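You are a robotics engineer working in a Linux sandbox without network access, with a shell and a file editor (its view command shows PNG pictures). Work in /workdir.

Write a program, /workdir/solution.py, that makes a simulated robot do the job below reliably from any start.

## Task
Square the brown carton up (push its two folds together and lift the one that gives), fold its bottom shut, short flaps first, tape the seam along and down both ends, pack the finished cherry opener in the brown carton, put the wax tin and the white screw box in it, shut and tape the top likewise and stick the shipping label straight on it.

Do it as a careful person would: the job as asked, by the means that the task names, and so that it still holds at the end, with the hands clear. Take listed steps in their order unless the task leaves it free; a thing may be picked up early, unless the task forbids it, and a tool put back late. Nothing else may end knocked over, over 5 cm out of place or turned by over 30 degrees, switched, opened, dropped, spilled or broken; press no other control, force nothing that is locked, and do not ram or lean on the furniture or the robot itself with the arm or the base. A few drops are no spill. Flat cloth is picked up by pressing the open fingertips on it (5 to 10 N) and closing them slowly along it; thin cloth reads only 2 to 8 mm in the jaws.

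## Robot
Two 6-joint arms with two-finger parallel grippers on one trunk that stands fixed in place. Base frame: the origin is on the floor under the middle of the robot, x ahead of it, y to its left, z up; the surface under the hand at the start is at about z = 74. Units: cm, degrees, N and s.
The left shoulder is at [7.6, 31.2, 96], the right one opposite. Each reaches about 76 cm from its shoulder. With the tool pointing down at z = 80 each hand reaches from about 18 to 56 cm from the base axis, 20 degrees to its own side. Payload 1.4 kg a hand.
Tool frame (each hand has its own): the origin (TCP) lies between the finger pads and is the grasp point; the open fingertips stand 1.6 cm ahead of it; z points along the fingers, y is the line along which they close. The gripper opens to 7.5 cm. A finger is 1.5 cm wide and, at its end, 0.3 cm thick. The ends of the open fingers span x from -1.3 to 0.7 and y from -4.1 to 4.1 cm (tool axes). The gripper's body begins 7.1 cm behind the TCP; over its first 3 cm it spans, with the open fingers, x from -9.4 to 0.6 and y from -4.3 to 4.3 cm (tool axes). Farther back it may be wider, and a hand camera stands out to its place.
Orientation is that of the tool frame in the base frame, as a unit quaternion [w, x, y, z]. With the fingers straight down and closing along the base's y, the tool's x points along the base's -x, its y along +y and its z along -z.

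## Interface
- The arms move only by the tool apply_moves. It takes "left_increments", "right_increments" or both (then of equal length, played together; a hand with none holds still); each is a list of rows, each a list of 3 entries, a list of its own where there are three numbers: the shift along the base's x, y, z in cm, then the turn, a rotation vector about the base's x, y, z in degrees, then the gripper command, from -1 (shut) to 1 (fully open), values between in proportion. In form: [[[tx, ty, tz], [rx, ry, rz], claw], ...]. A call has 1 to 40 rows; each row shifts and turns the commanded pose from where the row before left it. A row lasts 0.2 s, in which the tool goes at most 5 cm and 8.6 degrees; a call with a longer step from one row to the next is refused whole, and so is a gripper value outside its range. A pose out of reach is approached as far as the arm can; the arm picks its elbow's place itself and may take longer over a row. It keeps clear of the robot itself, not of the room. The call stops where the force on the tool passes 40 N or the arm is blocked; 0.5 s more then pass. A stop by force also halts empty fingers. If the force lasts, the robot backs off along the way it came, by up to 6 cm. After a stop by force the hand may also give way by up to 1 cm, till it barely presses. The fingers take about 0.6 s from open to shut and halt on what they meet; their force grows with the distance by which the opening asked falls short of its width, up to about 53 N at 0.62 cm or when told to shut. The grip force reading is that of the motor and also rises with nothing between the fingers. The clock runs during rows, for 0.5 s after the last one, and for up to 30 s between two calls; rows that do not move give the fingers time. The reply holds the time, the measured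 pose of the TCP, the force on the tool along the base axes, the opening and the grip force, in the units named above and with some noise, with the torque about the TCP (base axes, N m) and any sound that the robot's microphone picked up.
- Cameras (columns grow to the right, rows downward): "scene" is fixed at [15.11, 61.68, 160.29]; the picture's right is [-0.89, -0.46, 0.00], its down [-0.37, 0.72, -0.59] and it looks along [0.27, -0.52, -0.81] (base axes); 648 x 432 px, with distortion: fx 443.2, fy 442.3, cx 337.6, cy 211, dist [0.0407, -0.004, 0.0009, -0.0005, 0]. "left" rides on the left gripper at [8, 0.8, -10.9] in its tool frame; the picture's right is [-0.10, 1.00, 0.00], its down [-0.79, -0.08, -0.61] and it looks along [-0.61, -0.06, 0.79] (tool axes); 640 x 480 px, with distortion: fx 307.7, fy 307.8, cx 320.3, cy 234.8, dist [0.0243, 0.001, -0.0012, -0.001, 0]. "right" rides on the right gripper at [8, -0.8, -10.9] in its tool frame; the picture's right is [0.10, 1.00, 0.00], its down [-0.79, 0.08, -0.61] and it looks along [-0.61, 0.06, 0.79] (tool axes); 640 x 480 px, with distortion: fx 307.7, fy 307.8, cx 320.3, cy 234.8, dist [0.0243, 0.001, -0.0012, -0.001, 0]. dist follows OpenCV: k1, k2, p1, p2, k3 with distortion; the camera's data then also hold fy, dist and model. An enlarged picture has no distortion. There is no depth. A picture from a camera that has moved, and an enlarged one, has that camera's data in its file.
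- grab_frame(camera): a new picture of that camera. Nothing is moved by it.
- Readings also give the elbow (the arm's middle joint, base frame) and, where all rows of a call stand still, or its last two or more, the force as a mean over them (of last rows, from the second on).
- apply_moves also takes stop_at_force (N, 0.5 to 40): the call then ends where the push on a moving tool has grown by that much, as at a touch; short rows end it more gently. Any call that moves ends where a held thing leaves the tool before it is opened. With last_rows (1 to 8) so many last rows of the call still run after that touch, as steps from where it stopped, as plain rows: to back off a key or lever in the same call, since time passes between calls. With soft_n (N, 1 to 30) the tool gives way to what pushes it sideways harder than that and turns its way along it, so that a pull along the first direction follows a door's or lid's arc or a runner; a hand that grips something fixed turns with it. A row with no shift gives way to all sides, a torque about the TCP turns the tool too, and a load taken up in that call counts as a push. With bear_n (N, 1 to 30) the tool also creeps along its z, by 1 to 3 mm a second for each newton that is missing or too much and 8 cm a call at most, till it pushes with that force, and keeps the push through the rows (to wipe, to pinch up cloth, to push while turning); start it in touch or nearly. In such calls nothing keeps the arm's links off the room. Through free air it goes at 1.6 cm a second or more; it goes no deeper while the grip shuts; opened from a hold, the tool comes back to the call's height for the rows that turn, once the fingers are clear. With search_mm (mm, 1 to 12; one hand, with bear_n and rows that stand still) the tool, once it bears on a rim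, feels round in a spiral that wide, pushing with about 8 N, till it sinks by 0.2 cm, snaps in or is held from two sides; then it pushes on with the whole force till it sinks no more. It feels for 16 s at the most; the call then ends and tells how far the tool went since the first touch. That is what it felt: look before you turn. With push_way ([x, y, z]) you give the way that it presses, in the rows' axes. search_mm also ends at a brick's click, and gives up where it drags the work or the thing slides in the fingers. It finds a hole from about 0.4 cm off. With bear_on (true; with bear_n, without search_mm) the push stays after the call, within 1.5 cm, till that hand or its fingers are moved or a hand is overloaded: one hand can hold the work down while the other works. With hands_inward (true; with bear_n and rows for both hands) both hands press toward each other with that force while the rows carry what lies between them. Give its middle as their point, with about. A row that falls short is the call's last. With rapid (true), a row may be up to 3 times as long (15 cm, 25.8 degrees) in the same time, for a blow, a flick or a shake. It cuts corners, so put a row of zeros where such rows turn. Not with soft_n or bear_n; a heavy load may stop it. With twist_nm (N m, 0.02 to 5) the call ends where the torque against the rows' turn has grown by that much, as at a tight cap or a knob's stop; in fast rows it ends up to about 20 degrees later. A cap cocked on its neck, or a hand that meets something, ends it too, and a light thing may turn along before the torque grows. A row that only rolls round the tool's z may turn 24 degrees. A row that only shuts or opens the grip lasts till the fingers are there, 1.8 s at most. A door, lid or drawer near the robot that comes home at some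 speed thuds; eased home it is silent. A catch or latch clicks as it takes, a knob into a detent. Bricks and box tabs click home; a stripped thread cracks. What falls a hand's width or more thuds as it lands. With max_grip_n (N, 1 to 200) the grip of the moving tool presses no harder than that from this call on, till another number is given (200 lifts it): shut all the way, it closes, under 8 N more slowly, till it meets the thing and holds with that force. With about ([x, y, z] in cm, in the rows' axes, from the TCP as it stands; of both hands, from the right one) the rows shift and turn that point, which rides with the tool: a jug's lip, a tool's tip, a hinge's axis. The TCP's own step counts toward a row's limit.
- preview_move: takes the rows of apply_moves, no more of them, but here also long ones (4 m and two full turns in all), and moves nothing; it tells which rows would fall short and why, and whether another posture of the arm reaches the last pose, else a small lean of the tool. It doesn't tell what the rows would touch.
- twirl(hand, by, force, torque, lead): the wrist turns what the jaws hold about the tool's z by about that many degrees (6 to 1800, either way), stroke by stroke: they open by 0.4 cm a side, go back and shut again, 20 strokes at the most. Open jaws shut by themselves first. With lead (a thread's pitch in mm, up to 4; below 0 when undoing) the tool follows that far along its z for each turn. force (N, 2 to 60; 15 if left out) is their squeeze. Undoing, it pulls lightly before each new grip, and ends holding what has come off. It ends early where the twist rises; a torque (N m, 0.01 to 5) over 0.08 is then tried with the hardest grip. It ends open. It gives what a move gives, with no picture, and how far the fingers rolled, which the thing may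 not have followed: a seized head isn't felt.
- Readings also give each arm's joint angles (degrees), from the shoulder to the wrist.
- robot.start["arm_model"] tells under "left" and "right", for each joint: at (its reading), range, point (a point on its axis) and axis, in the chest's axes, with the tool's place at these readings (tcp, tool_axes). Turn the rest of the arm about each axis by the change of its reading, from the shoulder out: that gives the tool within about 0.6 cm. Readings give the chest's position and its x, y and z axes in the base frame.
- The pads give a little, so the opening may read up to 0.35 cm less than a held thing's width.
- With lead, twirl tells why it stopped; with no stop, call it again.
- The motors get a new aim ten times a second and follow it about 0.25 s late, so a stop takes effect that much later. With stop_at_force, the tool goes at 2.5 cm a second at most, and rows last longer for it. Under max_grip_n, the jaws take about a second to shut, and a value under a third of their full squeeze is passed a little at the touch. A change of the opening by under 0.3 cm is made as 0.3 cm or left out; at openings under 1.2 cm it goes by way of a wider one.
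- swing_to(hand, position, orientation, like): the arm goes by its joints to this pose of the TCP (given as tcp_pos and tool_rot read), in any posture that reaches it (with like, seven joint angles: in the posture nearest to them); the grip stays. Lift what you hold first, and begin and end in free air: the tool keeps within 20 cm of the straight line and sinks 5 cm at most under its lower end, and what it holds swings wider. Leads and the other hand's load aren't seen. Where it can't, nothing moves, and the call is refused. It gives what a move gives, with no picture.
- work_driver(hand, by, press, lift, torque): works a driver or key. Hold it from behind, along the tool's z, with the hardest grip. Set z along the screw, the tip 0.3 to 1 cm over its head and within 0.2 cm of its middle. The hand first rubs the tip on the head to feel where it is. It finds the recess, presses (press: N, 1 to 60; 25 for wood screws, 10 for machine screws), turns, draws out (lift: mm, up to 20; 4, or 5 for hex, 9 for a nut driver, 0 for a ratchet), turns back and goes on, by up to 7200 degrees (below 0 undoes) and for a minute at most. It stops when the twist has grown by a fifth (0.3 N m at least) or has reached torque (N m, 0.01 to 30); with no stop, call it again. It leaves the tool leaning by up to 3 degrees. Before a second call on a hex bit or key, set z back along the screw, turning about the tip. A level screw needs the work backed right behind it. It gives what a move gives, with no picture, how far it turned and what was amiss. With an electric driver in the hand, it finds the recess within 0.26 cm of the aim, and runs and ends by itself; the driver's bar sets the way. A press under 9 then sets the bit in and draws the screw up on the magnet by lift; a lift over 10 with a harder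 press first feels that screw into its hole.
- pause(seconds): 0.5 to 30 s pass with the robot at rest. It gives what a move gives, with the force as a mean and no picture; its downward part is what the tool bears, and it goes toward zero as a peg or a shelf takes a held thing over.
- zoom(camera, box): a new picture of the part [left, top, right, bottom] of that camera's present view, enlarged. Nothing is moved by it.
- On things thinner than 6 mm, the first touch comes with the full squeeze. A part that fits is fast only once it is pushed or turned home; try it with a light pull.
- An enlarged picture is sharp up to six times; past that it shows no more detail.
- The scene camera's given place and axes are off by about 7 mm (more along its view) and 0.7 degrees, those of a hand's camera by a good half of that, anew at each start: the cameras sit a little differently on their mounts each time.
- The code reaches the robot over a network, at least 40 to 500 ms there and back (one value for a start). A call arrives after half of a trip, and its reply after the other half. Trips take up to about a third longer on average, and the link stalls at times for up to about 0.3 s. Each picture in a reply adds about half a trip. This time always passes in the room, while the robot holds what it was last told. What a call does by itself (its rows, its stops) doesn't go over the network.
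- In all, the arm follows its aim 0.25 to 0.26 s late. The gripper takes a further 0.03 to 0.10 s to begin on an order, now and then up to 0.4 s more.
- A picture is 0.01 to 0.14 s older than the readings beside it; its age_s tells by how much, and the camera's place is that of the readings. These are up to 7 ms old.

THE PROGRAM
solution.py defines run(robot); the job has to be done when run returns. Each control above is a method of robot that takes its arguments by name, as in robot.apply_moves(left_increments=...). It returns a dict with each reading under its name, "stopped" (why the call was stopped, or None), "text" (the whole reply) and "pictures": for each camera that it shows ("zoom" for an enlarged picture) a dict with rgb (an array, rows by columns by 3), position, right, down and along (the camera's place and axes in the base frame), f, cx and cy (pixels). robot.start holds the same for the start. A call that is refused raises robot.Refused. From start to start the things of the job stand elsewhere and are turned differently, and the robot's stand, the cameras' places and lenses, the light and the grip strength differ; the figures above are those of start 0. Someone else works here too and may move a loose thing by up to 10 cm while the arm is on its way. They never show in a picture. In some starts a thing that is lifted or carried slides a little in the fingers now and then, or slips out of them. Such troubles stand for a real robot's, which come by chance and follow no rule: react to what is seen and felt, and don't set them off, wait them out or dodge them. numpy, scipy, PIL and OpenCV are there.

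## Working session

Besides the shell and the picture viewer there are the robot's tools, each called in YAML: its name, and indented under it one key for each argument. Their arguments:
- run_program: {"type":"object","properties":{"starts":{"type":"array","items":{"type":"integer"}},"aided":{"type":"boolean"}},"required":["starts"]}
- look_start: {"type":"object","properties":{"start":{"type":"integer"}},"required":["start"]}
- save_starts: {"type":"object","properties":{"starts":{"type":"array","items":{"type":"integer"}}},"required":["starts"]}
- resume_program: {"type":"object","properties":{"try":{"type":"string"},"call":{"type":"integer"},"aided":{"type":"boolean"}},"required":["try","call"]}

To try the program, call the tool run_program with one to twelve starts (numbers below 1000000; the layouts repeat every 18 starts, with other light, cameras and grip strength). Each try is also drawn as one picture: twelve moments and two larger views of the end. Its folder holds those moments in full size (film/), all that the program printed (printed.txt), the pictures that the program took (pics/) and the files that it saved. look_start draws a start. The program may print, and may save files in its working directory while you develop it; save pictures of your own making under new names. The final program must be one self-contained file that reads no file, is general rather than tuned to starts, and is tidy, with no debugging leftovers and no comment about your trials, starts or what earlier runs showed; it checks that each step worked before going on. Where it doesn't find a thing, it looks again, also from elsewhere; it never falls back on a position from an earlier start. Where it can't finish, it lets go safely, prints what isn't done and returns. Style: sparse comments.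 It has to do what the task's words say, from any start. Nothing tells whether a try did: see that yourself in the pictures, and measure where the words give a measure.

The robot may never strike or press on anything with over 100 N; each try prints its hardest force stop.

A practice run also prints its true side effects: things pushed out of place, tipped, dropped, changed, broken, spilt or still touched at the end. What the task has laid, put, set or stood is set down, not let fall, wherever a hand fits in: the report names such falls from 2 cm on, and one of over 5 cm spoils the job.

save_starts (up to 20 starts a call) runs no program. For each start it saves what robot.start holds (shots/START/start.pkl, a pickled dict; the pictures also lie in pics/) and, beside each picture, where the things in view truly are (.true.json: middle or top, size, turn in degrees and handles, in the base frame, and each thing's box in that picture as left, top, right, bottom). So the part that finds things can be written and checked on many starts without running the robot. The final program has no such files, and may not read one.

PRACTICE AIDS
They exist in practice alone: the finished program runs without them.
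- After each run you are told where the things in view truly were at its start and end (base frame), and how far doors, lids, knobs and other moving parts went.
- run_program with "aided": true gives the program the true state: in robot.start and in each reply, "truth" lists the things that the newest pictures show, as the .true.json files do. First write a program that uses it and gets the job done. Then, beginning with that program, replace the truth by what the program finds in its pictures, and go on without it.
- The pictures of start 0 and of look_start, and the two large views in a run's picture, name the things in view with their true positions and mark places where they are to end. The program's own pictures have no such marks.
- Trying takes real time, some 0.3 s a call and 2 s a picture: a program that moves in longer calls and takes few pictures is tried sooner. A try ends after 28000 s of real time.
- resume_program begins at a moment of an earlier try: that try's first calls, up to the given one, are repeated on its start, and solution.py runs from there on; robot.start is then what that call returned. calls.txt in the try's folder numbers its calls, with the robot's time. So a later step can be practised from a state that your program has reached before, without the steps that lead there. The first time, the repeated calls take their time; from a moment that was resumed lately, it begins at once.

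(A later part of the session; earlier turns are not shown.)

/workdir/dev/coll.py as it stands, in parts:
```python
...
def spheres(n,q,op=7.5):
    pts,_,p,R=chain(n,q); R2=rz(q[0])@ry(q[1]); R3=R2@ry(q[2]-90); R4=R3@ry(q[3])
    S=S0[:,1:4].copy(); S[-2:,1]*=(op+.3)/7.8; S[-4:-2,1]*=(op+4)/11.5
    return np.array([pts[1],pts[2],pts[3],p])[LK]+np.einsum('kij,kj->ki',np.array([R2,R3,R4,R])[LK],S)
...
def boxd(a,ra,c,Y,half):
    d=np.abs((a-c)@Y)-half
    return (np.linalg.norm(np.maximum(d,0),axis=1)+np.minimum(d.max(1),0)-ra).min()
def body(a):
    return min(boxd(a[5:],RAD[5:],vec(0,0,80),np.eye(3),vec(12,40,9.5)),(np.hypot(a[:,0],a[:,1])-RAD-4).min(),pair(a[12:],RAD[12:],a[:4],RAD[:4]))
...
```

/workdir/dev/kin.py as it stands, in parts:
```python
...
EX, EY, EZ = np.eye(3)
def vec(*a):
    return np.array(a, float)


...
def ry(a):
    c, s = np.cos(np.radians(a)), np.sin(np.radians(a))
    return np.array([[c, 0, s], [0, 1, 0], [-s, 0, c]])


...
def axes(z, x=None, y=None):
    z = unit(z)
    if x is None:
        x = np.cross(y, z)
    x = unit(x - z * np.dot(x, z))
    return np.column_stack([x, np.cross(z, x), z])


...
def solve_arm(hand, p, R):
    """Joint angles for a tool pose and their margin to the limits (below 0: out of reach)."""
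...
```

View /workdir/dev/m.png

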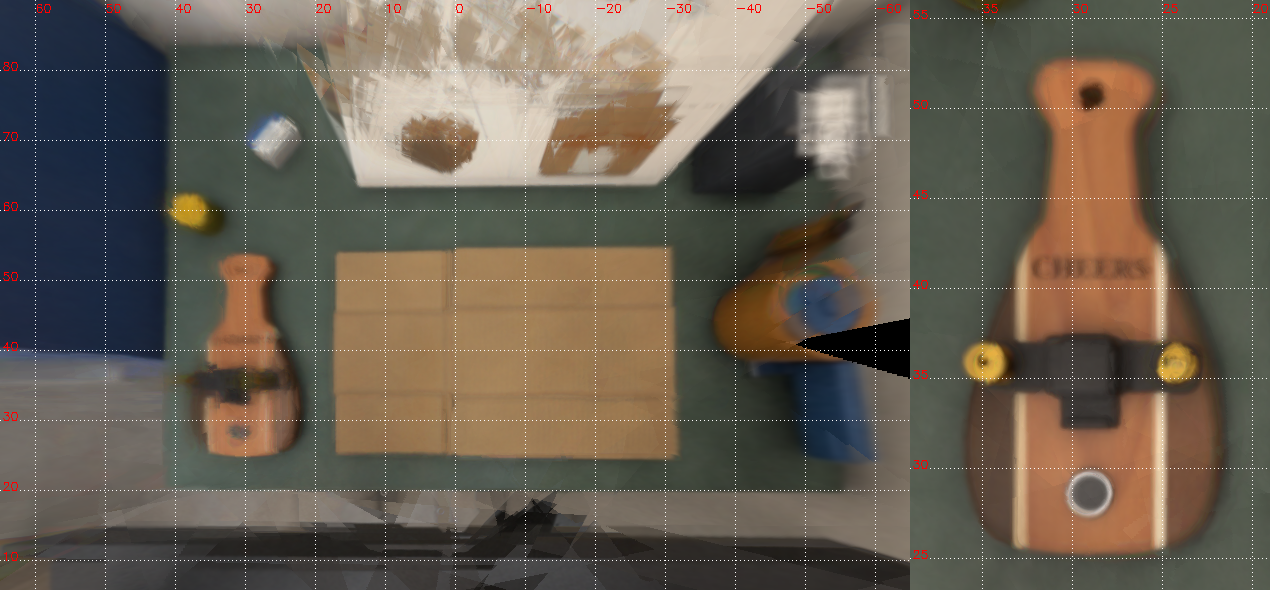

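```bash
cd /workdir/dev
cat exp2.py exp3.py exp6.py exp7.py exp11.py | cut -c1-230; cat > s5.py <<'EOF'
from coll import *
n='left'
for sg in (-1,1):
 print('sg',sg,'psi',list(range(-40,181,10)))
 for x,y,z in ((29,0,84),(29,0,91),(29,6,87),(29,-6,87),(34,0,84),(34,0,91),(40,0,84),(40,0,91)):
    o=''
    for psi in range(-40,181,10):
        r=[]
        for al in range(-50,56,5):
            R=ry(psi)@axes(vec(np.sin(np.radians(al)),-np.cos(np.radians(al)),0),y=sg*EZ); q,m=solve_arm(n,vec(x,y+15.4,z)-R@vec(-.3,0,1.6),R); S=spheres(n,q)
            c=min(body(S),(S[:,2]-RAD).min()-74,boxd(S[:-4],RAD[:-4],vec(x,y,z),np.eye(3),vec(20,15.4,20)))
            r.append((m if c>.5 else -99,al))
        m,al=max(r); o+=f'{m:3.0f}/{al:<3d}' if m>0 else '   .   '
    print(x,f'{y:2d}',z,o)
EOF
./py s5.py
```

```text
def run(robot):
    b=boot(robot)
    T=TR(b); C=np.array(T['carton']['centre']);C[2]=74; Y=rz(T['carton']['yaw']+90)
    W=lambda u,v,z: C+Y@vec(u,v,z)
    RL=lambda a: Y@rx(-a)@DOWN
    RR=lambda a: Y@rx(a)@DOWN
    def det():
        T=TR(b); print('      fold',T['back wall']['pivot'],T['back wall']['now'],'tipR',tp(b.R).round(2).tolist(),'tipL',tp(b.L).round(2).tolist())
    l0=35;r0=28
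    b.move(left=[tip(W(-8,17.5,22),RL(l0),-1),tip(W(0,17,15),RL(l0)),tip(W(0,16.5,3),RL(l0))],right=[tip(W(0,-33,15),RR(r0),-1),tip(W(0,-32.7,3),RR(r0))])
    b.move(left=[push('left',W(0,16.5,0),RL(l0),[0,0,-5])],right=[push('right',W(0,-32.7,0),RR(r0),[0,0,-5])],step=0.6)
    zl,zr=tp(b.L)[2]-74,tp(b.R)[2]-74; print(zl,zr)
    b.move(left=[tip(W(0,16,zl),RL(l0))],right=[tip(W(0,-32.5,zr+0.8),RR(r0))],step=0.6)
    for i in range(2): track(b,right=tip(W(0,-32.2,zr+0.8),RR(r0)))
    dz=b.R.cp[2]-b.R.p[2]
    for F,z in [(3,0),(8,0),(12,1),(15,1),(18,1),(21,1),(24,1),(27,1),(30,1),(33,1)]:
        b.move(left=[push('left',W(0,15.3-F*.04,zl),RL(l0),Y@vec(0,-F,-1))],right=[push('right',W(0,-31.7+F*.04,zr+0.8+dz+z),RR(r0),Y@vec(0,F,0))],step=0.5)
        peek(b);det()
        if TR(b)['left wall']['now']>10: break
    shot(b,'all','scene',W(0,-10,8),35)
def run(robot):
    b=boot(robot)
    C=vec(39.5,12.2,74); Y=np.eye(3)
    W=lambda u,v,z: C+Y@vec(u,v,z)
    RL=lambda a: Y@rx(-a)@DOWN
    RR=lambda a: Y@rx(a)@DOWN
    def st(a):
        s,c=np.sin(np.radians(a)),np.cos(np.radians(a))
        sh=-12*min(1,(1-c))
        d=unit(vec(0,30+16.4*c,-16.4*s))
        F=np.interp(a,[10,20,35,60],[18,13,9,7])
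        return (push('left',W(0,15.2+sh,0.15),RL(np.interp(a,[30,110],[35,60])),Y@vec(0,-F*d[1],-1)),
                push('right',W(0,sh-15.1-16.4*c,0.6+16.4*s),RR(np.interp(a,[20,120],[28,20])),Y@d*F))
    prev=5
    for a in [12,20,30,45,60,75,90,100,110,120,130,120,110,100,90,80,70]:
        P=[st(x) for x in np.linspace(prev,a,5)[1:]]; prev=a
        b.move(left=[p[0] for p in P],right=[p[1] for p in P],step=0.8)
        peek(b); print('     fold',TR(b)['back wall']['pivot'],tp(b.R),tp(b.L))
        if TR(b)["left wall"]["now"]<3: return
        if a==130: shot(b,'all','scene',W(0,-10,8),35)
    b.move(right=[(b.R.cp+vec(0,-3,4),b.R.cR)])
    shot(b,'all','scene',W(0,-10,8),35)
    robot.pause(seconds=10); b.calls+=1
    peek(b)
def run(robot):
    b=boot(robot); peek(b)
    T=TR(b); C=np.array(T['carton']['centre']);C[2]=74+8.6; Y=rz(T['carton']['yaw']+90); C=C+Y@vec(0,-0.5,0)
    b.move(left=[(b.L.cp+vec(0,3,10),b.L.cR)],right=[(b.R.cp+vec(0,-5,0),b.R.cR)])
    p0=28
    both(b,[(C+vec(0,0,8),Y,p0+20,5,0),(C,Y,p0,3,0)])
    both(b,[(C,Y,p0,0,0),(C,Y,p0,0,7)],step=0.8)
    shot(b,'a','scene',C,35)
    D=vec(38,0,74+14.4); I=np.eye(3)
    both(b,[(C+vec(0,0,6),Y,p0+15,0,7),((C+D)/2+vec(0,0,7),I,p0+45,0,7)],step=1.5,spin=5)
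    shot(b,'a','scene',C,35)
    both(b,[(D+vec(0,0,3.5),I,p0+70,0,7),(D+vec(0,0,2),I,p0+90,0,7)],step=1.5,spin=5)
    shot(b,'a','scene',C,35)
    both(b,[(D+vec(0,0,-0.2),I,p0+90,0,7)],step=0.5)
    both(b,[(D,I,p0+90,0,0),(D,I,p0+90,3,0)],step=0.8)
    shot(b,'a','scene',C,35)
def run(robot):
    b=boot(robot)
    C=vec(38.45,0.2,94.6)
    H=('left','right')
    def sf(h,a,rho=6.0):
        s,c=sc(a); return push(h,C+vec(0,SIDE[h]*(15-rho*s+0.5*c),-0.4+rho*c+0.5*s),lean(h,85,np.interp(a,[0,60,100,135,180],[50,40,30,15,-3]),1),2*vec(0,-SIDE[h]*c,-s))
    for top,hold_ in [(150,0),(150,10),(165,0),(180,0)]:
        b.move(**chk(**{h:[sf(h,a) for a in np.linspace(70,top,7)] for h in H}),step=1.5)
        if hold_: b.take(robot.pause(seconds=hold_))
        shot(b,'s','scene',C,28)
        b.move(**{h:[sf(h,a) for a in np.linspace(top,60,7)] for h in H},step=1.5)
        peek(b)
    b.take(robot.pause(seconds=20)); peek(b)
def cpose(b,d):
    if getattr(b.robot,'dry',0): return vec(*d[:2],94.6),rz(d[2])
    peek(b); c=TR(b)['carton']; Y=rz(c['yaw']+90); C=np.array(c['centre'])+Y@vec(8.4,0,0); C[2]=94.6
    return C,Y
def run(robot):
    b=boot(robot); C,Y=cpose(b,(39,-1.5,-5))
    def at(h,u,z,fu=0,fz=0,ps=88,v=0,c=-1):
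        s=-SIDE[h]; return push(h,C+Y@vec(s*u,v,z),lean(h,ps,45,1),Y@vec(-s*fu,0,-fz),c)
    b.move(right=[at('right',2.2,1,v=-3),at('right',3.5,5,v=-2),at('right',7,6),at('right',11,4),at('right',11,-1.5,ps=90)],left=[at('left',10,6.6,ps=65)],step=1.5)
    peek(b)
    AS=[0,10,20,30,45,60,75,90]
    XS=[-0.3,0.9,2.1,3.2,4.5,5.3,5.6,5.6]; ZS=[6.4,6.4,6.1,5.7,4.7,3.5,2.0,0.3]
    FX=[1,4,6.5,8,8,6.5,3.5,0]; FZ=[0,0.7,2.3,4.5,5.5,5.5,5.5,8]
    f=lambda a,T: np.interp(a,AS,T)
    h,o='left','right'
    for a in [0,15,30,45,60,75,90]:
        b.move(**{h:[at(h,8.4-f(a,XS),f(a,ZS),f(a,FX),f(a,FZ),65+a/4)],o:[at(o,8.9,-1.5,f(a,FX),ps=90)]},step=1.0); peek(b)
        print('      ',a,Y.T@(tp(b.arms[h])-C),felt(b.arms[h],tp(b.arms[h])),Y.T@(tp(b.arms[o])-C))
    shot(b,'l','scene',C,30)
    for i in range(4): b.take(robot.pause(seconds=30))
    b.move(**{h:[at(h,2.8,1),at(h,4,6),at(h,8,9)],o:[at(o,11,-1.5)]},step=1.5); peek(b)
    shot(b,'l','scene',C,30)
sg -1 psi [-40, -30, -20, -10, 0, 10, 20, 30, 40, 50, 60, 70, 80, 90, 100, 110, 120, 130, 140, 150, 160, 170, 180]
29  0 84   9/-20  1/-15   .      .      .      .     9/20  12/25  15/25  18/25  20/25  24/30  28/30  33/35  35/40  35/35  33/35  26/25  19/15  12/20   4/25    .      .   
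29  0 91    .      .      .      .      .     4/20   9/20  11/25  15/25  18/25  22/30  26/30  32/45  36/40  35/35  27/25  19/20  13/20   8/15   3/10    .      .      .   
29  6 87    .      .      .      .      .     6/15  10/35  15/35  20/35  24/35  28/35  32/35  36/40  39/45  31/45  23/45  15/40   9/30   4/15   2/5    0/5     .      .   
29 -6 87  19/-30 11/-20  6/-15  2/-10   .      .      .      .    11/20  16/15  15/20  15/25  15/25  14/30  15/30  15/30  16/30  18/30  19/35  19/25  13/20   6/15    .   
34  0 84   1/-20   .      .      .      .     1/15  10/20  18/30  21/30  24/30  27/35  31/35  35/40  34/40  34/35  35/35  27/25  19/20  12/15   4/20    .      .      .   
34  0 91    .      .      .      .      .     9/20  15/25  17/30  22/30  24/35  30/35  35/40  35/40  34/40  33/35  23/25  15/20   8/20   1/15    .      .      .      .   
40  0 84    .      .      .      .      .     6/15  17/25  27/35  29/35  32/40  33/40  34/40  33/40  33/35  34/35  29/30  19/25   9/20   2/15    .      .      .      .   
40  0 91    .      .      .      .     1/10  12/25  24/35  27/35  29/35  33/40  33/40  34/40  33/40  33/35  28/30  17/25   8/20    .      .      .      .      .      .   
sg 1 psi [-40, -30, -20, -10, 0, 10, 20, 30, 40, 50, 60, 70, 80, 90, 100, 110, 120, 130, 140, 150, 160, 170, 180]
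29  0 84  19/-15 12/-20  4/-25   .      .     4/5     .     2/15   4/15   6/20  12/20  17/20  24/40  33/40  37/40  36/40  28/35  19/25   9/20   1/15    .      .      .   
29  0 91   8/-15  3/-10   .      .      .     4/5     .     4/15   6/20  13/20  18/25  26/40  34/40  39/40  32/35  23/35  14/30   5/25    .      .      .      .      .   
29  6 87   4/-15  2/-5   0/-5    .      .     8/15   2/5     .      .     9/40  13/40  15/40  16/40  18/40  19/40  18/40  10/40   2/40    .      .      .      .      .   
29 -6 87  19/-35 19/-25 13/-20  6/-15   .      .      .      .      .     4/40  12/40  19/40  27/40  35/40  39/40  35/40  32/40  26/35  19/30  11/20   6/15   2/10    .   
34  0 84  12/-15  4/-20   .      .      .     1/5     .     9/15  11/20  16/20  20/25  27/30  35/40  38/40  37/40  33/40  22/30  11/25   1/20    .      .      .      .   
34  0 91   1/-15   .      .      .      .     1/10   7/15   9/15  15/20  19/25  26/30  35/40  39/40  38/40  30/35  19/30   9/25    .      .      .      .      .      .   
40  0 84   2/-15   .      .      .      .     2/10   9/15  17/25  21/25  25/30  31/35  37/40  37/40  37/40  36/40  25/30  12/25   0/20    .      .      .      .      .   
40  0 91    .      .      .      .      .     7/15  16/20  18/25  23/25  29/30  37/40  37/40  37/40  37/40  25/30  12/30   1/25    .      .      .      .      .     1/-10
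```

```bash
cd /workdir; ls; ls dev
```

```text
dev
pics
runs
shots
solution.py
start0
c1.py
c2.py
c3.py
c4.py
coll.py
com.py
dbg.py
dry.py
exp0.py
exp1.py
exp10.py
exp11.py
exp12.py
exp13.py
exp14.py
exp15.py
exp16.py
exp17.py
exp18.py
exp19.py
exp2.py
exp3.py
exp4.py
exp5.py
exp6.py
exp7.py
exp8.py
exp9.py
fitc.py
fitk.py
gunh.py
kin.py
last.sh
lay.py
m.png
mk.py
mont.py
mot.py
py
rect.py
s2.py
s3.py
s4.py
s5.py
scan1.py
scenes0.png
scenes1.png
summ.py
vdbg.py
vis.py
```

```bash
cd /workdir/dev; cat kin.py mot.py dbg.py com.py gunh.py coll.py
```

```text
import numpy as np
from scipy.spatial.transform import Rotation as Rot

SIDE = {"left": 1.0, "right": -1.0}
R_HOME = np.array([[0.0, 0, 1], [0, 1, 0], [-1, 0, 0]])
DOWN = np.diag([-1.0, 1, -1])
Q_LO = np.array([-148.0, -88, 2, -88, -88, -118])
Q_HI = np.array([148.0, 118, 175, 88, 88, 118])
EX, EY, EZ = np.eye(3)


def vec(*a):
    return np.array(a, float)


def unit(v):
    return np.asarray(v, float) / np.linalg.norm(v)


def rot(axis, deg):
    return Rot.from_rotvec(unit(axis) * np.radians(deg)).as_matrix()


def rx(a):
    c, s = np.cos(np.radians(a)), np.sin(np.radians(a))
    return np.array([[1, 0, 0], [0, c, -s], [0, s, c]])


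def ry(a):
    c, s = np.cos(np.radians(a)), np.sin(np.radians(a))
    return np.array([[c, 0, s], [0, 1, 0], [-s, 0, c]])


def rz(a):
    c, s = np.cos(np.radians(a)), np.sin(np.radians(a))
    return np.array([[c, -s, 0], [s, c, 0], [0, 0, 1]])


def rotvec(R):
    return np.degrees(Rot.from_matrix(R).as_rotvec())


def turn(v):
    return Rot.from_rotvec(np.radians(v)).as_matrix()


def axes(z, x=None, y=None):
    z = unit(z)
    if x is None:
        x = np.cross(y, z)
    x = unit(x - z * np.dot(x, z))
    return np.column_stack([x, np.cross(z, x), z])


def chain(hand, q):
    """Points on the six joint axes, the axes, and the tool's pose."""
    R1 = rz(q[0])
    R2 = R1 @ ry(q[1])
    R3 = R2 @ ry(q[2] - 90)
    R4 = R3 @ ry(q[3])
    R5 = R4 @ rz(q[4])
    R = R5 @ rx(q[5]) @ R_HOME
    p1 = vec(6, 30 * SIDE[hand], 96)
    p2 = p1 + 2 * R1[:, 0]
    p3 = p2 + 26.4 * R2[:, 2]
    p4 = p3 + R3 @ vec(24.5, 0, 6)
    p5 = p4 + 7.4 * R4[:, 0]
    tcp = p5 + R @ vec(4.4, 0, 16.63)
    ax = np.array([EZ, R1[:, 1], R1[:, 1], R1[:, 1], R4[:, 2], R5[:, 0]])
    return np.array([p1, p2, p3, p4, p5, p5]), ax, tcp, R


def solve_arm(hand, p, R):
    """Joint angles for a tool pose and their margin to the limits (below 0: out of reach)."""
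    w = p - R @ vec(4.4, 0, 16.63) - vec(6, 30 * SIDE[hand], 96)
    q1 = np.degrees(np.arctan2(w[1], w[0]))
    M = rz(-q1) @ R @ R_HOME.T
    q5 = np.degrees(np.arcsin(np.clip(M[1, 0], -1, 1)))
    pitch = np.degrees(np.arctan2(-M[2, 0], M[0, 0]))
    q6 = np.degrees(np.arctan2(-M[1, 2], M[1, 1]))
    r = np.hypot(w[0], w[1]) - 2 - 7.4 * np.cos(np.radians(pitch))
    h = w[2] + 7.4 * np.sin(np.radians(pitch))
    a, b, d = 26.4, np.hypot(24.5, 6), np.hypot(r, h)
    inner = np.degrees(np.arccos(np.clip((a * a + b * b - d * d) / (2 * a * b), -1, 1)))
    lift = np.degrees(np.arccos(np.clip((a * a + d * d - b * b) / (2 * a * d), -1, 1)))
    q2 = np.degrees(np.arctan2(r, h)) - lift
    q3 = 180 - inner + np.degrees(np.arctan2(6, 24.5))
    q = vec(q1, q2, q3, pitch - q2 - q3 + 90, q5, q6)
    return q, min((q - Q_LO).min(), (Q_HI - q).min(), (a + b - d) * 6)


JOINT_GIVE = np.degrees(1 / vec(80, 80, 80, 10, 10, 10))


def loaded(hand, p, R, force, at, torque=(0, 0, 0)):
    """The pose to command so that the soft arm stands at p, R while it pushes at a point."""
    q, _ = solve_arm(hand, p, R)
    points, ax, p0, R0 = chain(hand, q)
    effort = np.cross(ax, (at - points) / 100) @ force + ax @ np.asarray(torque, float)
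    _, _, p1, R1 = chain(hand, q + effort * JOINT_GIVE)
    return p + p1 - p0, R1 @ R0.T @ R
import re


def quat(q):
    return Rot.from_quat([q[1], q[2], q[3], q[0]]).as_matrix()


class Arm:
    def __init__(self, name, reply):
        self.name = name
        self.read(reply)
        self.cp, self.cR, self.claw = self.p.copy(), self.R.copy(), 1.0

    def read(self, reply):
        n = self.name
        self.p = np.array(reply[n + "_tcp_pos"], float)
        self.R = quat(reply[n + "_tool_rot"])
        self.force = np.array(reply.get(n + "_mean force", reply[n + "_force"]), float)
        self.torque = np.array(reply[n + "_torque"], float)
        self.opening = reply[n + "_opening"]
        self.q = solve_arm(n, self.p, self.R)[0]


class Bot:
    def __init__(self, robot):
        self.robot = robot
        self.calls = 0
        first = robot.start
        if 'left_tcp_pos' not in first:
            first = robot.pause(seconds=0.5); self.calls += 1
        self.last = first
        self.L, self.R = Arm("left", first), Arm("right", first)
        self.arms = {"left": self.L, "right": self.R}

    def take(self, reply):
        self.last = reply
        self.calls += 1
        for a in self.arms.values():
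            a.read(reply)

    def move(self, left=None, right=None, step=3.0, spin=7.0, **opts):
        """Follow lists of (position, orientation[, claw]) with one hand or both in step."""
        paths = {n: p for n, p in (("left", left), ("right", right)) if p}
        now = {n: (self.arms[n].cp, self.arms[n].cR, self.arms[n].claw) for n in paths}
        poses = {n: [now[n]] for n in paths}
        for k in range(max(map(len, paths.values()))):
            goal, count = {}, 1
            for n, path in paths.items():
                w = path[min(k, len(path) - 1)]
                goal[n] = (np.asarray(w[0], float), w[1], w[2] if len(w) > 2 else now[n][2])
                count = max(count, np.linalg.norm(goal[n][0] - now[n][0]) / step,
                            np.linalg.norm(rotvec(goal[n][1] @ now[n][1].T)) / spin)
            count = int(np.ceil(count - 1e-6))
            for n in paths:
                (p0, R0, _), (p1, R1, c) = now[n], goal[n]
                v = rotvec(R1 @ R0.T)
                poses[n] += [(p0 + (p1 - p0) * i / count, turn(v * i / count) @ R0, c) for i in range(1, count + 1)]
            now = goal
        return self.play(poses, **opts)

    def glide(self, left=None, right=None, step=4.0, spin=8.0):
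        """Like move, but straight in joint space, which never leaves the reach."""
        paths = {}
        count = max(len(left or ()), len(right or ()))
        for n, path in (("left", left), ("right", right)):
            if path:
                a = self.arms[n]
                q0, claw, paths[n] = solve_arm(n, a.cp, a.cR)[0], a.claw, []
                for k in range(count):
                    w = path[min(k, len(path) - 1)]
                    q1, claw = solve_arm(n, w[0], w[1])[0], w[2] if len(w) > 2 else claw
                    paths[n].append((q0, np.clip(q1, Q_LO, Q_HI), claw))
                    q0 = paths[n][-1][1]
        out = {n: [] for n in paths}
        for k in range(count):
            parts = int(np.ceil(max(np.linalg.norm(p[k][1] - p[k][0]) for p in paths.values()) / 13)) or 1
            for n, p in paths.items():
                q0, q1, claw = p[k]
                out[n] += [chain(n, q0 + (q1 - q0) * i / parts)[2:] + (claw,) for i in range(1, parts + 1)]
        return self.move(step=step, spin=spin, **out)

    def play(self, poses, **opts):
        total = len(next(iter(poses.values()))) - 1
        for s in range(0, total, 40):
            e = min(s + 40, total)
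            rows = {n + "_increments": [[(b[0] - a[0]).tolist(), rotvec(b[1] @ a[1].T).tolist(), float(b[2])]
                                        for a, b in zip(P[s:e], P[s + 1:e + 1])] for n, P in poses.items()}
            reply = self.robot.apply_moves(**rows, **opts)
            self.take(reply)
            short = dict(re.findall(r"(left|right) hand out of reach.*?row (\d+)", reply["text"]))
            if short:
                e = s + max(map(int, short.values()))
            for n, P in poses.items():
                a = self.arms[n]
                a.cp, a.cR, a.claw = P[e]
                if reply["stopped"] or n in short or "bear_n" in opts or "soft_n" in opts:
                    a.cp, a.cR = a.p.copy(), a.R.copy()
            self.log(reply, poses)
            if reply["stopped"] or short:
                return reply["stopped"] or "out of reach"
        return None

    def log(self, reply, poses):
        pass

import time, json, pickle, os
from PIL import Image
np.set_printoptions(precision=1,suppress=True,linewidth=200)
KNOWN=('t','stopped','text','truth','pictures','chest position','chest axes')
def TR(b): return {t['name'].replace('brown carton ','').replace('brown ',''):t for t in b.last.get('truth',[])}
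def cstate(b):
    T=TR(b); s=''
    if 'carton' in T: c=T['carton']; s+=f"C{c['centre']} y{c['yaw']} t{c['tilt']} "
    for n in ['left wall','left bottom flap','right bottom flap','front bottom flap','back bottom flap','left top flap','right top flap','front top flap','back top flap']:
        if n in T: s+=''.join(w[0] for w in n.split()[:2])+f"={T[n]['now']:.0f} "
    return s
LOG=[]; STRICT=True; QUIET=False
def _log(self,reply,poses):
    s=f"#{self.calls+BASE} t{reply['t']:.0f} "
    for n in poses:
        a=self.arms[n]
        s+=f"{n[0].upper()}{a.p} e{a.p-a.cp} r{np.linalg.norm(rotvec(a.R@a.cR.T)):.1f} F{a.force.round(0)} o{a.opening} "
    ex={k:v for k,v in reply.items() if k not in KNOWN and not k.startswith(('left_','right_')) and 'joints allow' not in k and 'stops so far' not in k}
    if not QUIET or reply["stopped"]: print(" ".join(s.split()).replace('[ ','['),reply['stopped'] or '',ex or '',flush=True)
    LOG.append((self.calls+BASE,{n:(a.cp,a.cR,a.claw) for n,a in self.arms.items()},{k:v for k,v in reply.items() if k!='pictures'}))
    pickle.dump(LOG,open('log.pkl','wb'))
    if STRICT and (reply['stopped'] or 'out of reach' in reply['text']): shot(self,'abort'); raise SystemExit
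Bot.log=_log
BASE=0
def shot(b,name,cam='scene',at=None,r=30):
    if at is None:
        rep=b.robot.grab_frame(camera=cam); p=rep['pictures'][cam]
    else:
        if cam=='scene':
            if not hasattr(b,'scam'): b.scam=b.robot.start['pictures'].get('scene')
            if b.scam is None: b.scam=b.robot.grab_frame(camera=cam)['pictures'][cam]; b.calls+=1
            c=b.scam
        else:
            c=b.robot.grab_frame(camera=cam)['pictures'][cam]; b.calls+=1
        H,W=c['rgb'].shape[:2]
        d=np.array(at)-c['position']; z=d@c['along']
        u,v,s=c['cx']+c['f']*(d@c['right'])/z,c['cy']+c['f']*(d@c['down'])/z,c['f']/z*r
        rep=b.robot.zoom(camera=cam,box=[int(max(0,u-s)),int(max(0,v-s*H/W)),int(min(W,u+s)),int(min(H,v+s*H/W))]); p=rep['pictures']['zoom']
    b.calls+=1
    if 'truth' in rep: b.last=dict(b.last,truth=rep['truth'])
    print('    ->',b.calls+BASE,name,cstate(b))
    nm=f"s{b.calls+BASE:03d}_{name}"
    Image.fromarray(p['rgb']).save(nm+'.png')
    pickle.dump(dict({k:v for k,v in p.items() if k!='rgb'},truth=rep.get('truth'),cam=cam,arms={n:(a.p,a.R,a.opening) for n,a in b.arms.items()}),open(nm+'.pkl','wb'))
    return p
RESUME=None
def boot(robot):
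    global BASE
    b=Bot(robot)
    if RESUME:
        BASE=RESUME[0]
        for n,(p,R,c) in RESUME[1].items():
            a=b.arms[n]; a.cp,a.cR,a.claw=np.array(p),np.array(R),c
    return b
import atexit
def _quiet(): print(' '*2500)
atexit.register(_quiet)
TIP=vec(-0.3,0,1.6)
def tip(p,R,c=None):
    return (np.array(p)-R@TIP,R) if c is None else (np.array(p)-R@TIP,R,c)
def track(b,left=None,right=None,gain=1.0,zfree=(),**kw):
    w={}
    for n,t in (('left',left),('right',right)):
        if t is None: continue
        a=b.arms[n]
        dp=(a.cp-a.p)*gain; dr=rotvec(a.cR@a.R.T)*gain
        p=t[0]+dp; R=turn(dr)@t[1]
        w[n]=[(p,R)+tuple(t[2:])]
    return b.move(**w,**kw)
def peek(b):
    rep=b.robot.grab_frame(camera='scene'); b.calls+=1
    b.last=dict(b.last,truth=rep['truth']); print('    ->',cstate(b))
def push(hand,P,R,F,c=None):
    p,R1=loaded(hand,np.array(P)-R@TIP,R,np.array(F,float),np.array(P))
    return (p,R1) if c is None else (p,R1,c)
def tp(a): return a.p+a.R@TIP
def gun(b):
    T=TR(b); g=T.get('blue tape gun'); print('     ',[v for k,v in g.items() if k not in('box','name','size')] if g else None,[ (n,t) for n,t in T.items() if 'tape' in n and 'gun' not in n])
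def view_pose(hand,eye,target,off=15,rolls=range(-180,180,10)):
    best=None; d=unit(np.array(target,float)-eye)
    for r in rolls:
        R=rot(d,r)@axes(d,x=vec(-0.01,0,-1))@ry(off)
        p=np.array(eye)-R@vec(8,0.8*SIDE[hand],-10.9); m=solve_arm(hand,p,R)[1]-abs(r)*0.05
        if (p+R@TIP)[2]>77 and (best is None or m>best[0]): best=(m,p,R)
    print('view margin',best[0])
    return best[1:]
def loaded2(hand,p,R,loads,torque=(0,0,0)):
    F=sum(np.array(f,float) for f,_ in loads); M=sum(np.cross((np.array(a)-p)/100,f) for f,a in loads)+np.array(torque)
    return loaded(hand,p,R,F,p,M)
BE=0
RG=axes(vec(np.sin(np.radians(BE)),0,-np.cos(np.radians(BE))),x=EX); PG=vec(-19,3.45,-0.6)
GV=lambda t: rx(-t)@np.column_stack([-EZ,-EY,-EX])
def hold(P,t,F=(0,0,0),Y=np.eye(3)):
    P=np.array(P,float); G=Y@GV(t)
    return loaded2('right',P+G@PG,G@RG,[(vec(0,0,4.0),P+G@vec(-12,4.5,-0.3)),(F,P)])
def roller(b):
    G=b.R.R@RG.T; P=b.R.p-G@PG
    print('      roller',P,'tilt',round(np.degrees(np.arctan2(-G[1,0],-G[2,0])),1),'axis',G[:,2].round(2).tolist(),'M',b.R.torque.round(2).tolist()); return P
def side_pose(hand,C,Y,psi,gap,F,al=35,c=1,ψs=None):
    s=SIDE[hand]
    R=Y@ry(psi)@axes(vec(np.sin(np.radians(al)),-s*np.cos(np.radians(al)),0),y=-s*EZ)
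    return push(hand,np.array(C)+Y@vec(0,s*(15.5+gap),0),R,Y@vec(0,-s*F,0.7 if F else 0),c)
def both(b,seq,**kw):
    return b.move(left=[side_pose('left',*s) for s in seq],right=[side_pose('right',*s) for s in seq],**kw)
def lean(hand,psi,side,sg):
    s=SIDE[hand]; a=np.radians(side)
    return ry(psi)@axes(vec(np.cos(a),-s*np.sin(a),0),y=sg*s*EZ)
def sc(a): return np.sin(np.radians(a)),np.cos(np.radians(a))
def chk(**p):
    print('   margins',{n:np.array([solve_arm(n,w[0],w[1])[1] for w in P]).round(0).tolist() for n,P in p.items()}); return p
def felt(a,at):
    qc=solve_arm(a.name,a.cp,a.cR)[0]; pts,ax,_,_=chain(a.name,a.q)
    w=1/vec(0.5,0.8,0.8,0.08,0.08,0.08)
    J=np.cross(ax,(at-pts)/100)
    return np.linalg.lstsq(J*w[:,None],(qc-a.q)/JOINT_GIVE*w,rcond=None)[0]
def cpose(b,d):
    if type(b.robot).__name__=='Mock': return vec(*d[:2],94.6),rz(d[2])
    peek(b); c=TR(b)['carton']; Y=rz(c['yaw']+90); C=np.array(c['centre'])+Y@vec(8.4,0,0); C[2]=94.6
    return C,Y
def find_view(hand,target,ok,score,n=20000):
    rs=np.random.RandomState(0); best=None
    for q in rs.uniform(vec(-80,-50,20,-80,-80,-110),vec(80,80,160,80,80,110),(n,6)):
        pts,_,p,R=chain(hand,q); eye=p+R@vec(8,0,-10.9)
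        if unit(target-eye)@R@vec(-0.61,0,0.79)>0.87 and p[2]>82 and eye[2]>82 and ok(pts,p,eye):
            s=score(eye)
            if best is None or s>best[0]: best=(s,p,R,eye)
    print('view',best[3],best[1]); return best[1:3]
def true_roller(b):
    if type(b.robot).__name__=='Mock': return
    C,Y=cpose(b,None); g=TR(b)['blue tape gun']; c=Y.T@(np.array(g['centre'])-C); d=Y.T@(np.array(g['handles'][0])-g['centre'])
    t=np.degrees(np.arctan2(d[1],d[2]))-10.3; P=c+GV(t)@vec(14.1,-5.1,0); P[0]-=d[0]*1.4
    print('      TRUE roller',P,'t',round(t))
def GH(hand,t):
    s=SIDE[hand]; return rx(s*t)@np.column_stack([-EZ,s*EY,s*EX])
GRASP={'right':(vec(-19,3.45,-0.6),axes(-EZ,x=EX)),'left':(vec(-26,3.45,0.8),axes(EZ,x=EX))}
def ghold(hand,P,G,F=(0,0,0),w=4.0,c=None,back=0):
    pg,rg=GRASP[hand]; P=np.array(P,float)
    r=loaded2(hand,P+G@(pg-back*rg[:,2]),G@rg,[(vec(0,0,w),P+G@vec(-12,4.5,-0.3)),(F,P)])
    return r if c is None else r+(c,)
def gpose(a):
    pg,rg=GRASP[a.name]; G=a.R@rg.T; return a.p-G@pg,G
def holder(hand,C,Y,z,fz=0,v=4,c=0.5): return push(hand,C+Y@vec(0,v*SIDE[hand],z),Y@lean(hand,90,38,1),(0,0,-fz),c)
def inhand(b,a):
    if type(b.robot).__name__=='Mock': return
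    g=TR(b).get('blue tape gun')
    if g:
        P,G=gpose(a); print('      gun centre err',G.T@(g['centre']-P)-vec(-14.1,5.1,0),'handle err',G.T@(g['handles'][0]-P)-vec(-23.44,3.4,0),'grip',b.last[a.name+'_grip_force'])
def troll(b,a):
    if type(b.robot).__name__=='Mock': return gpose(a)
    rep=b.robot.grab_frame(camera='scene'); b.calls+=1; b.last=dict(b.last,truth=rep['truth'])
    g=TR(b)['blue tape gun']; P,G=gpose(a); d=unit(np.array(g['centre'])-g['handles'][0])
    G=turn(np.degrees(np.cross(G@unit(vec(9.34,1.7,0)),d)))@G
    return g['centre']+G@vec(14.1,-5.1,0),G
from kin import *
np.set_printoptions(precision=1,suppress=True,linewidth=200)
S0=np.array([(0,0,0,0,5),(0,0,0,7,4.5),(0,0,0,13,4.5),(0,0,0,20,4.5),(0,0,0,26.4,5),(1,4,0,5,4.5),(1,10,0,6,4),(1,15,0,6,4),(1,20,0,6,4),(2,0,0,0,4.8),(2,4,0,3,4.3),(2,7.4,0,6,4.5),
 (3,-4.4,0,-16.6,4.5),(3,-4.4,0,-12,3.6),(3,-2,2.3,-8.3,2.8),(3,-2,-2.3,-8.3,2.8),(3,-6.8,2.3,-8.3,2.8),(3,-6.8,-2.3,-8.3,2.8),(3,8.3,0,-12,2.2),(3,4,0,-12.5,1),
 (3,-2.5,3,-4,2.3),(3,-2.5,-3,-4,2.3),(3,-.8,3.9,-.5,1.2),(3,-.8,-3.9,-.5,1.2)],float)
LK=S0[:,0].astype(int); RAD=S0[:,4]
def spheres(n,q,op=7.5):
    pts,_,p,R=chain(n,q); R2=rz(q[0])@ry(q[1]); R3=R2@ry(q[2]-90); R4=R3@ry(q[3])
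    S=S0[:,1:4].copy(); S[-2:,1]*=(op+.3)/7.8; S[-4:-2,1]*=(op+4)/11.5
    return np.array([pts[1],pts[2],pts[3],p])[LK]+np.einsum('kij,kj->ki',np.array([R2,R3,R4,R])[LK],S)
def pair(a,ra,b,rb): return (np.linalg.norm(a[:,None]-b,axis=2)-ra[:,None]-rb).min()
def boxd(a,ra,c,Y,half):
    d=np.abs((a-c)@Y)-half
    return (np.linalg.norm(np.maximum(d,0),axis=1)+np.minimum(d.max(1),0)-ra).min()
def body(a):
    return min(boxd(a[5:],RAD[5:],vec(0,0,80),np.eye(3),vec(12,40,9.5)),(np.hypot(a[:,0],a[:,1])-RAD-4).min(),pair(a[12:],RAD[12:],a[:4],RAD[:4]))
GUN=np.array([(0,0,1.5,1.4),(0,0,-1.5,1.4),(-3,2.5,0,3)]+[(-10.6+3*np.cos(a),5.95+3*np.sin(a),0,3.2) for a in np.arange(6)*np.pi/3]+[(-x,3.45,0,1.7) for x in (18,21,24,28)])
GE=lambda t: rx(t)@np.column_stack([-EZ,EY,EX])
def grasp(A,d): return vec(-d,3.45,0),ry(-A)@DOWN
```

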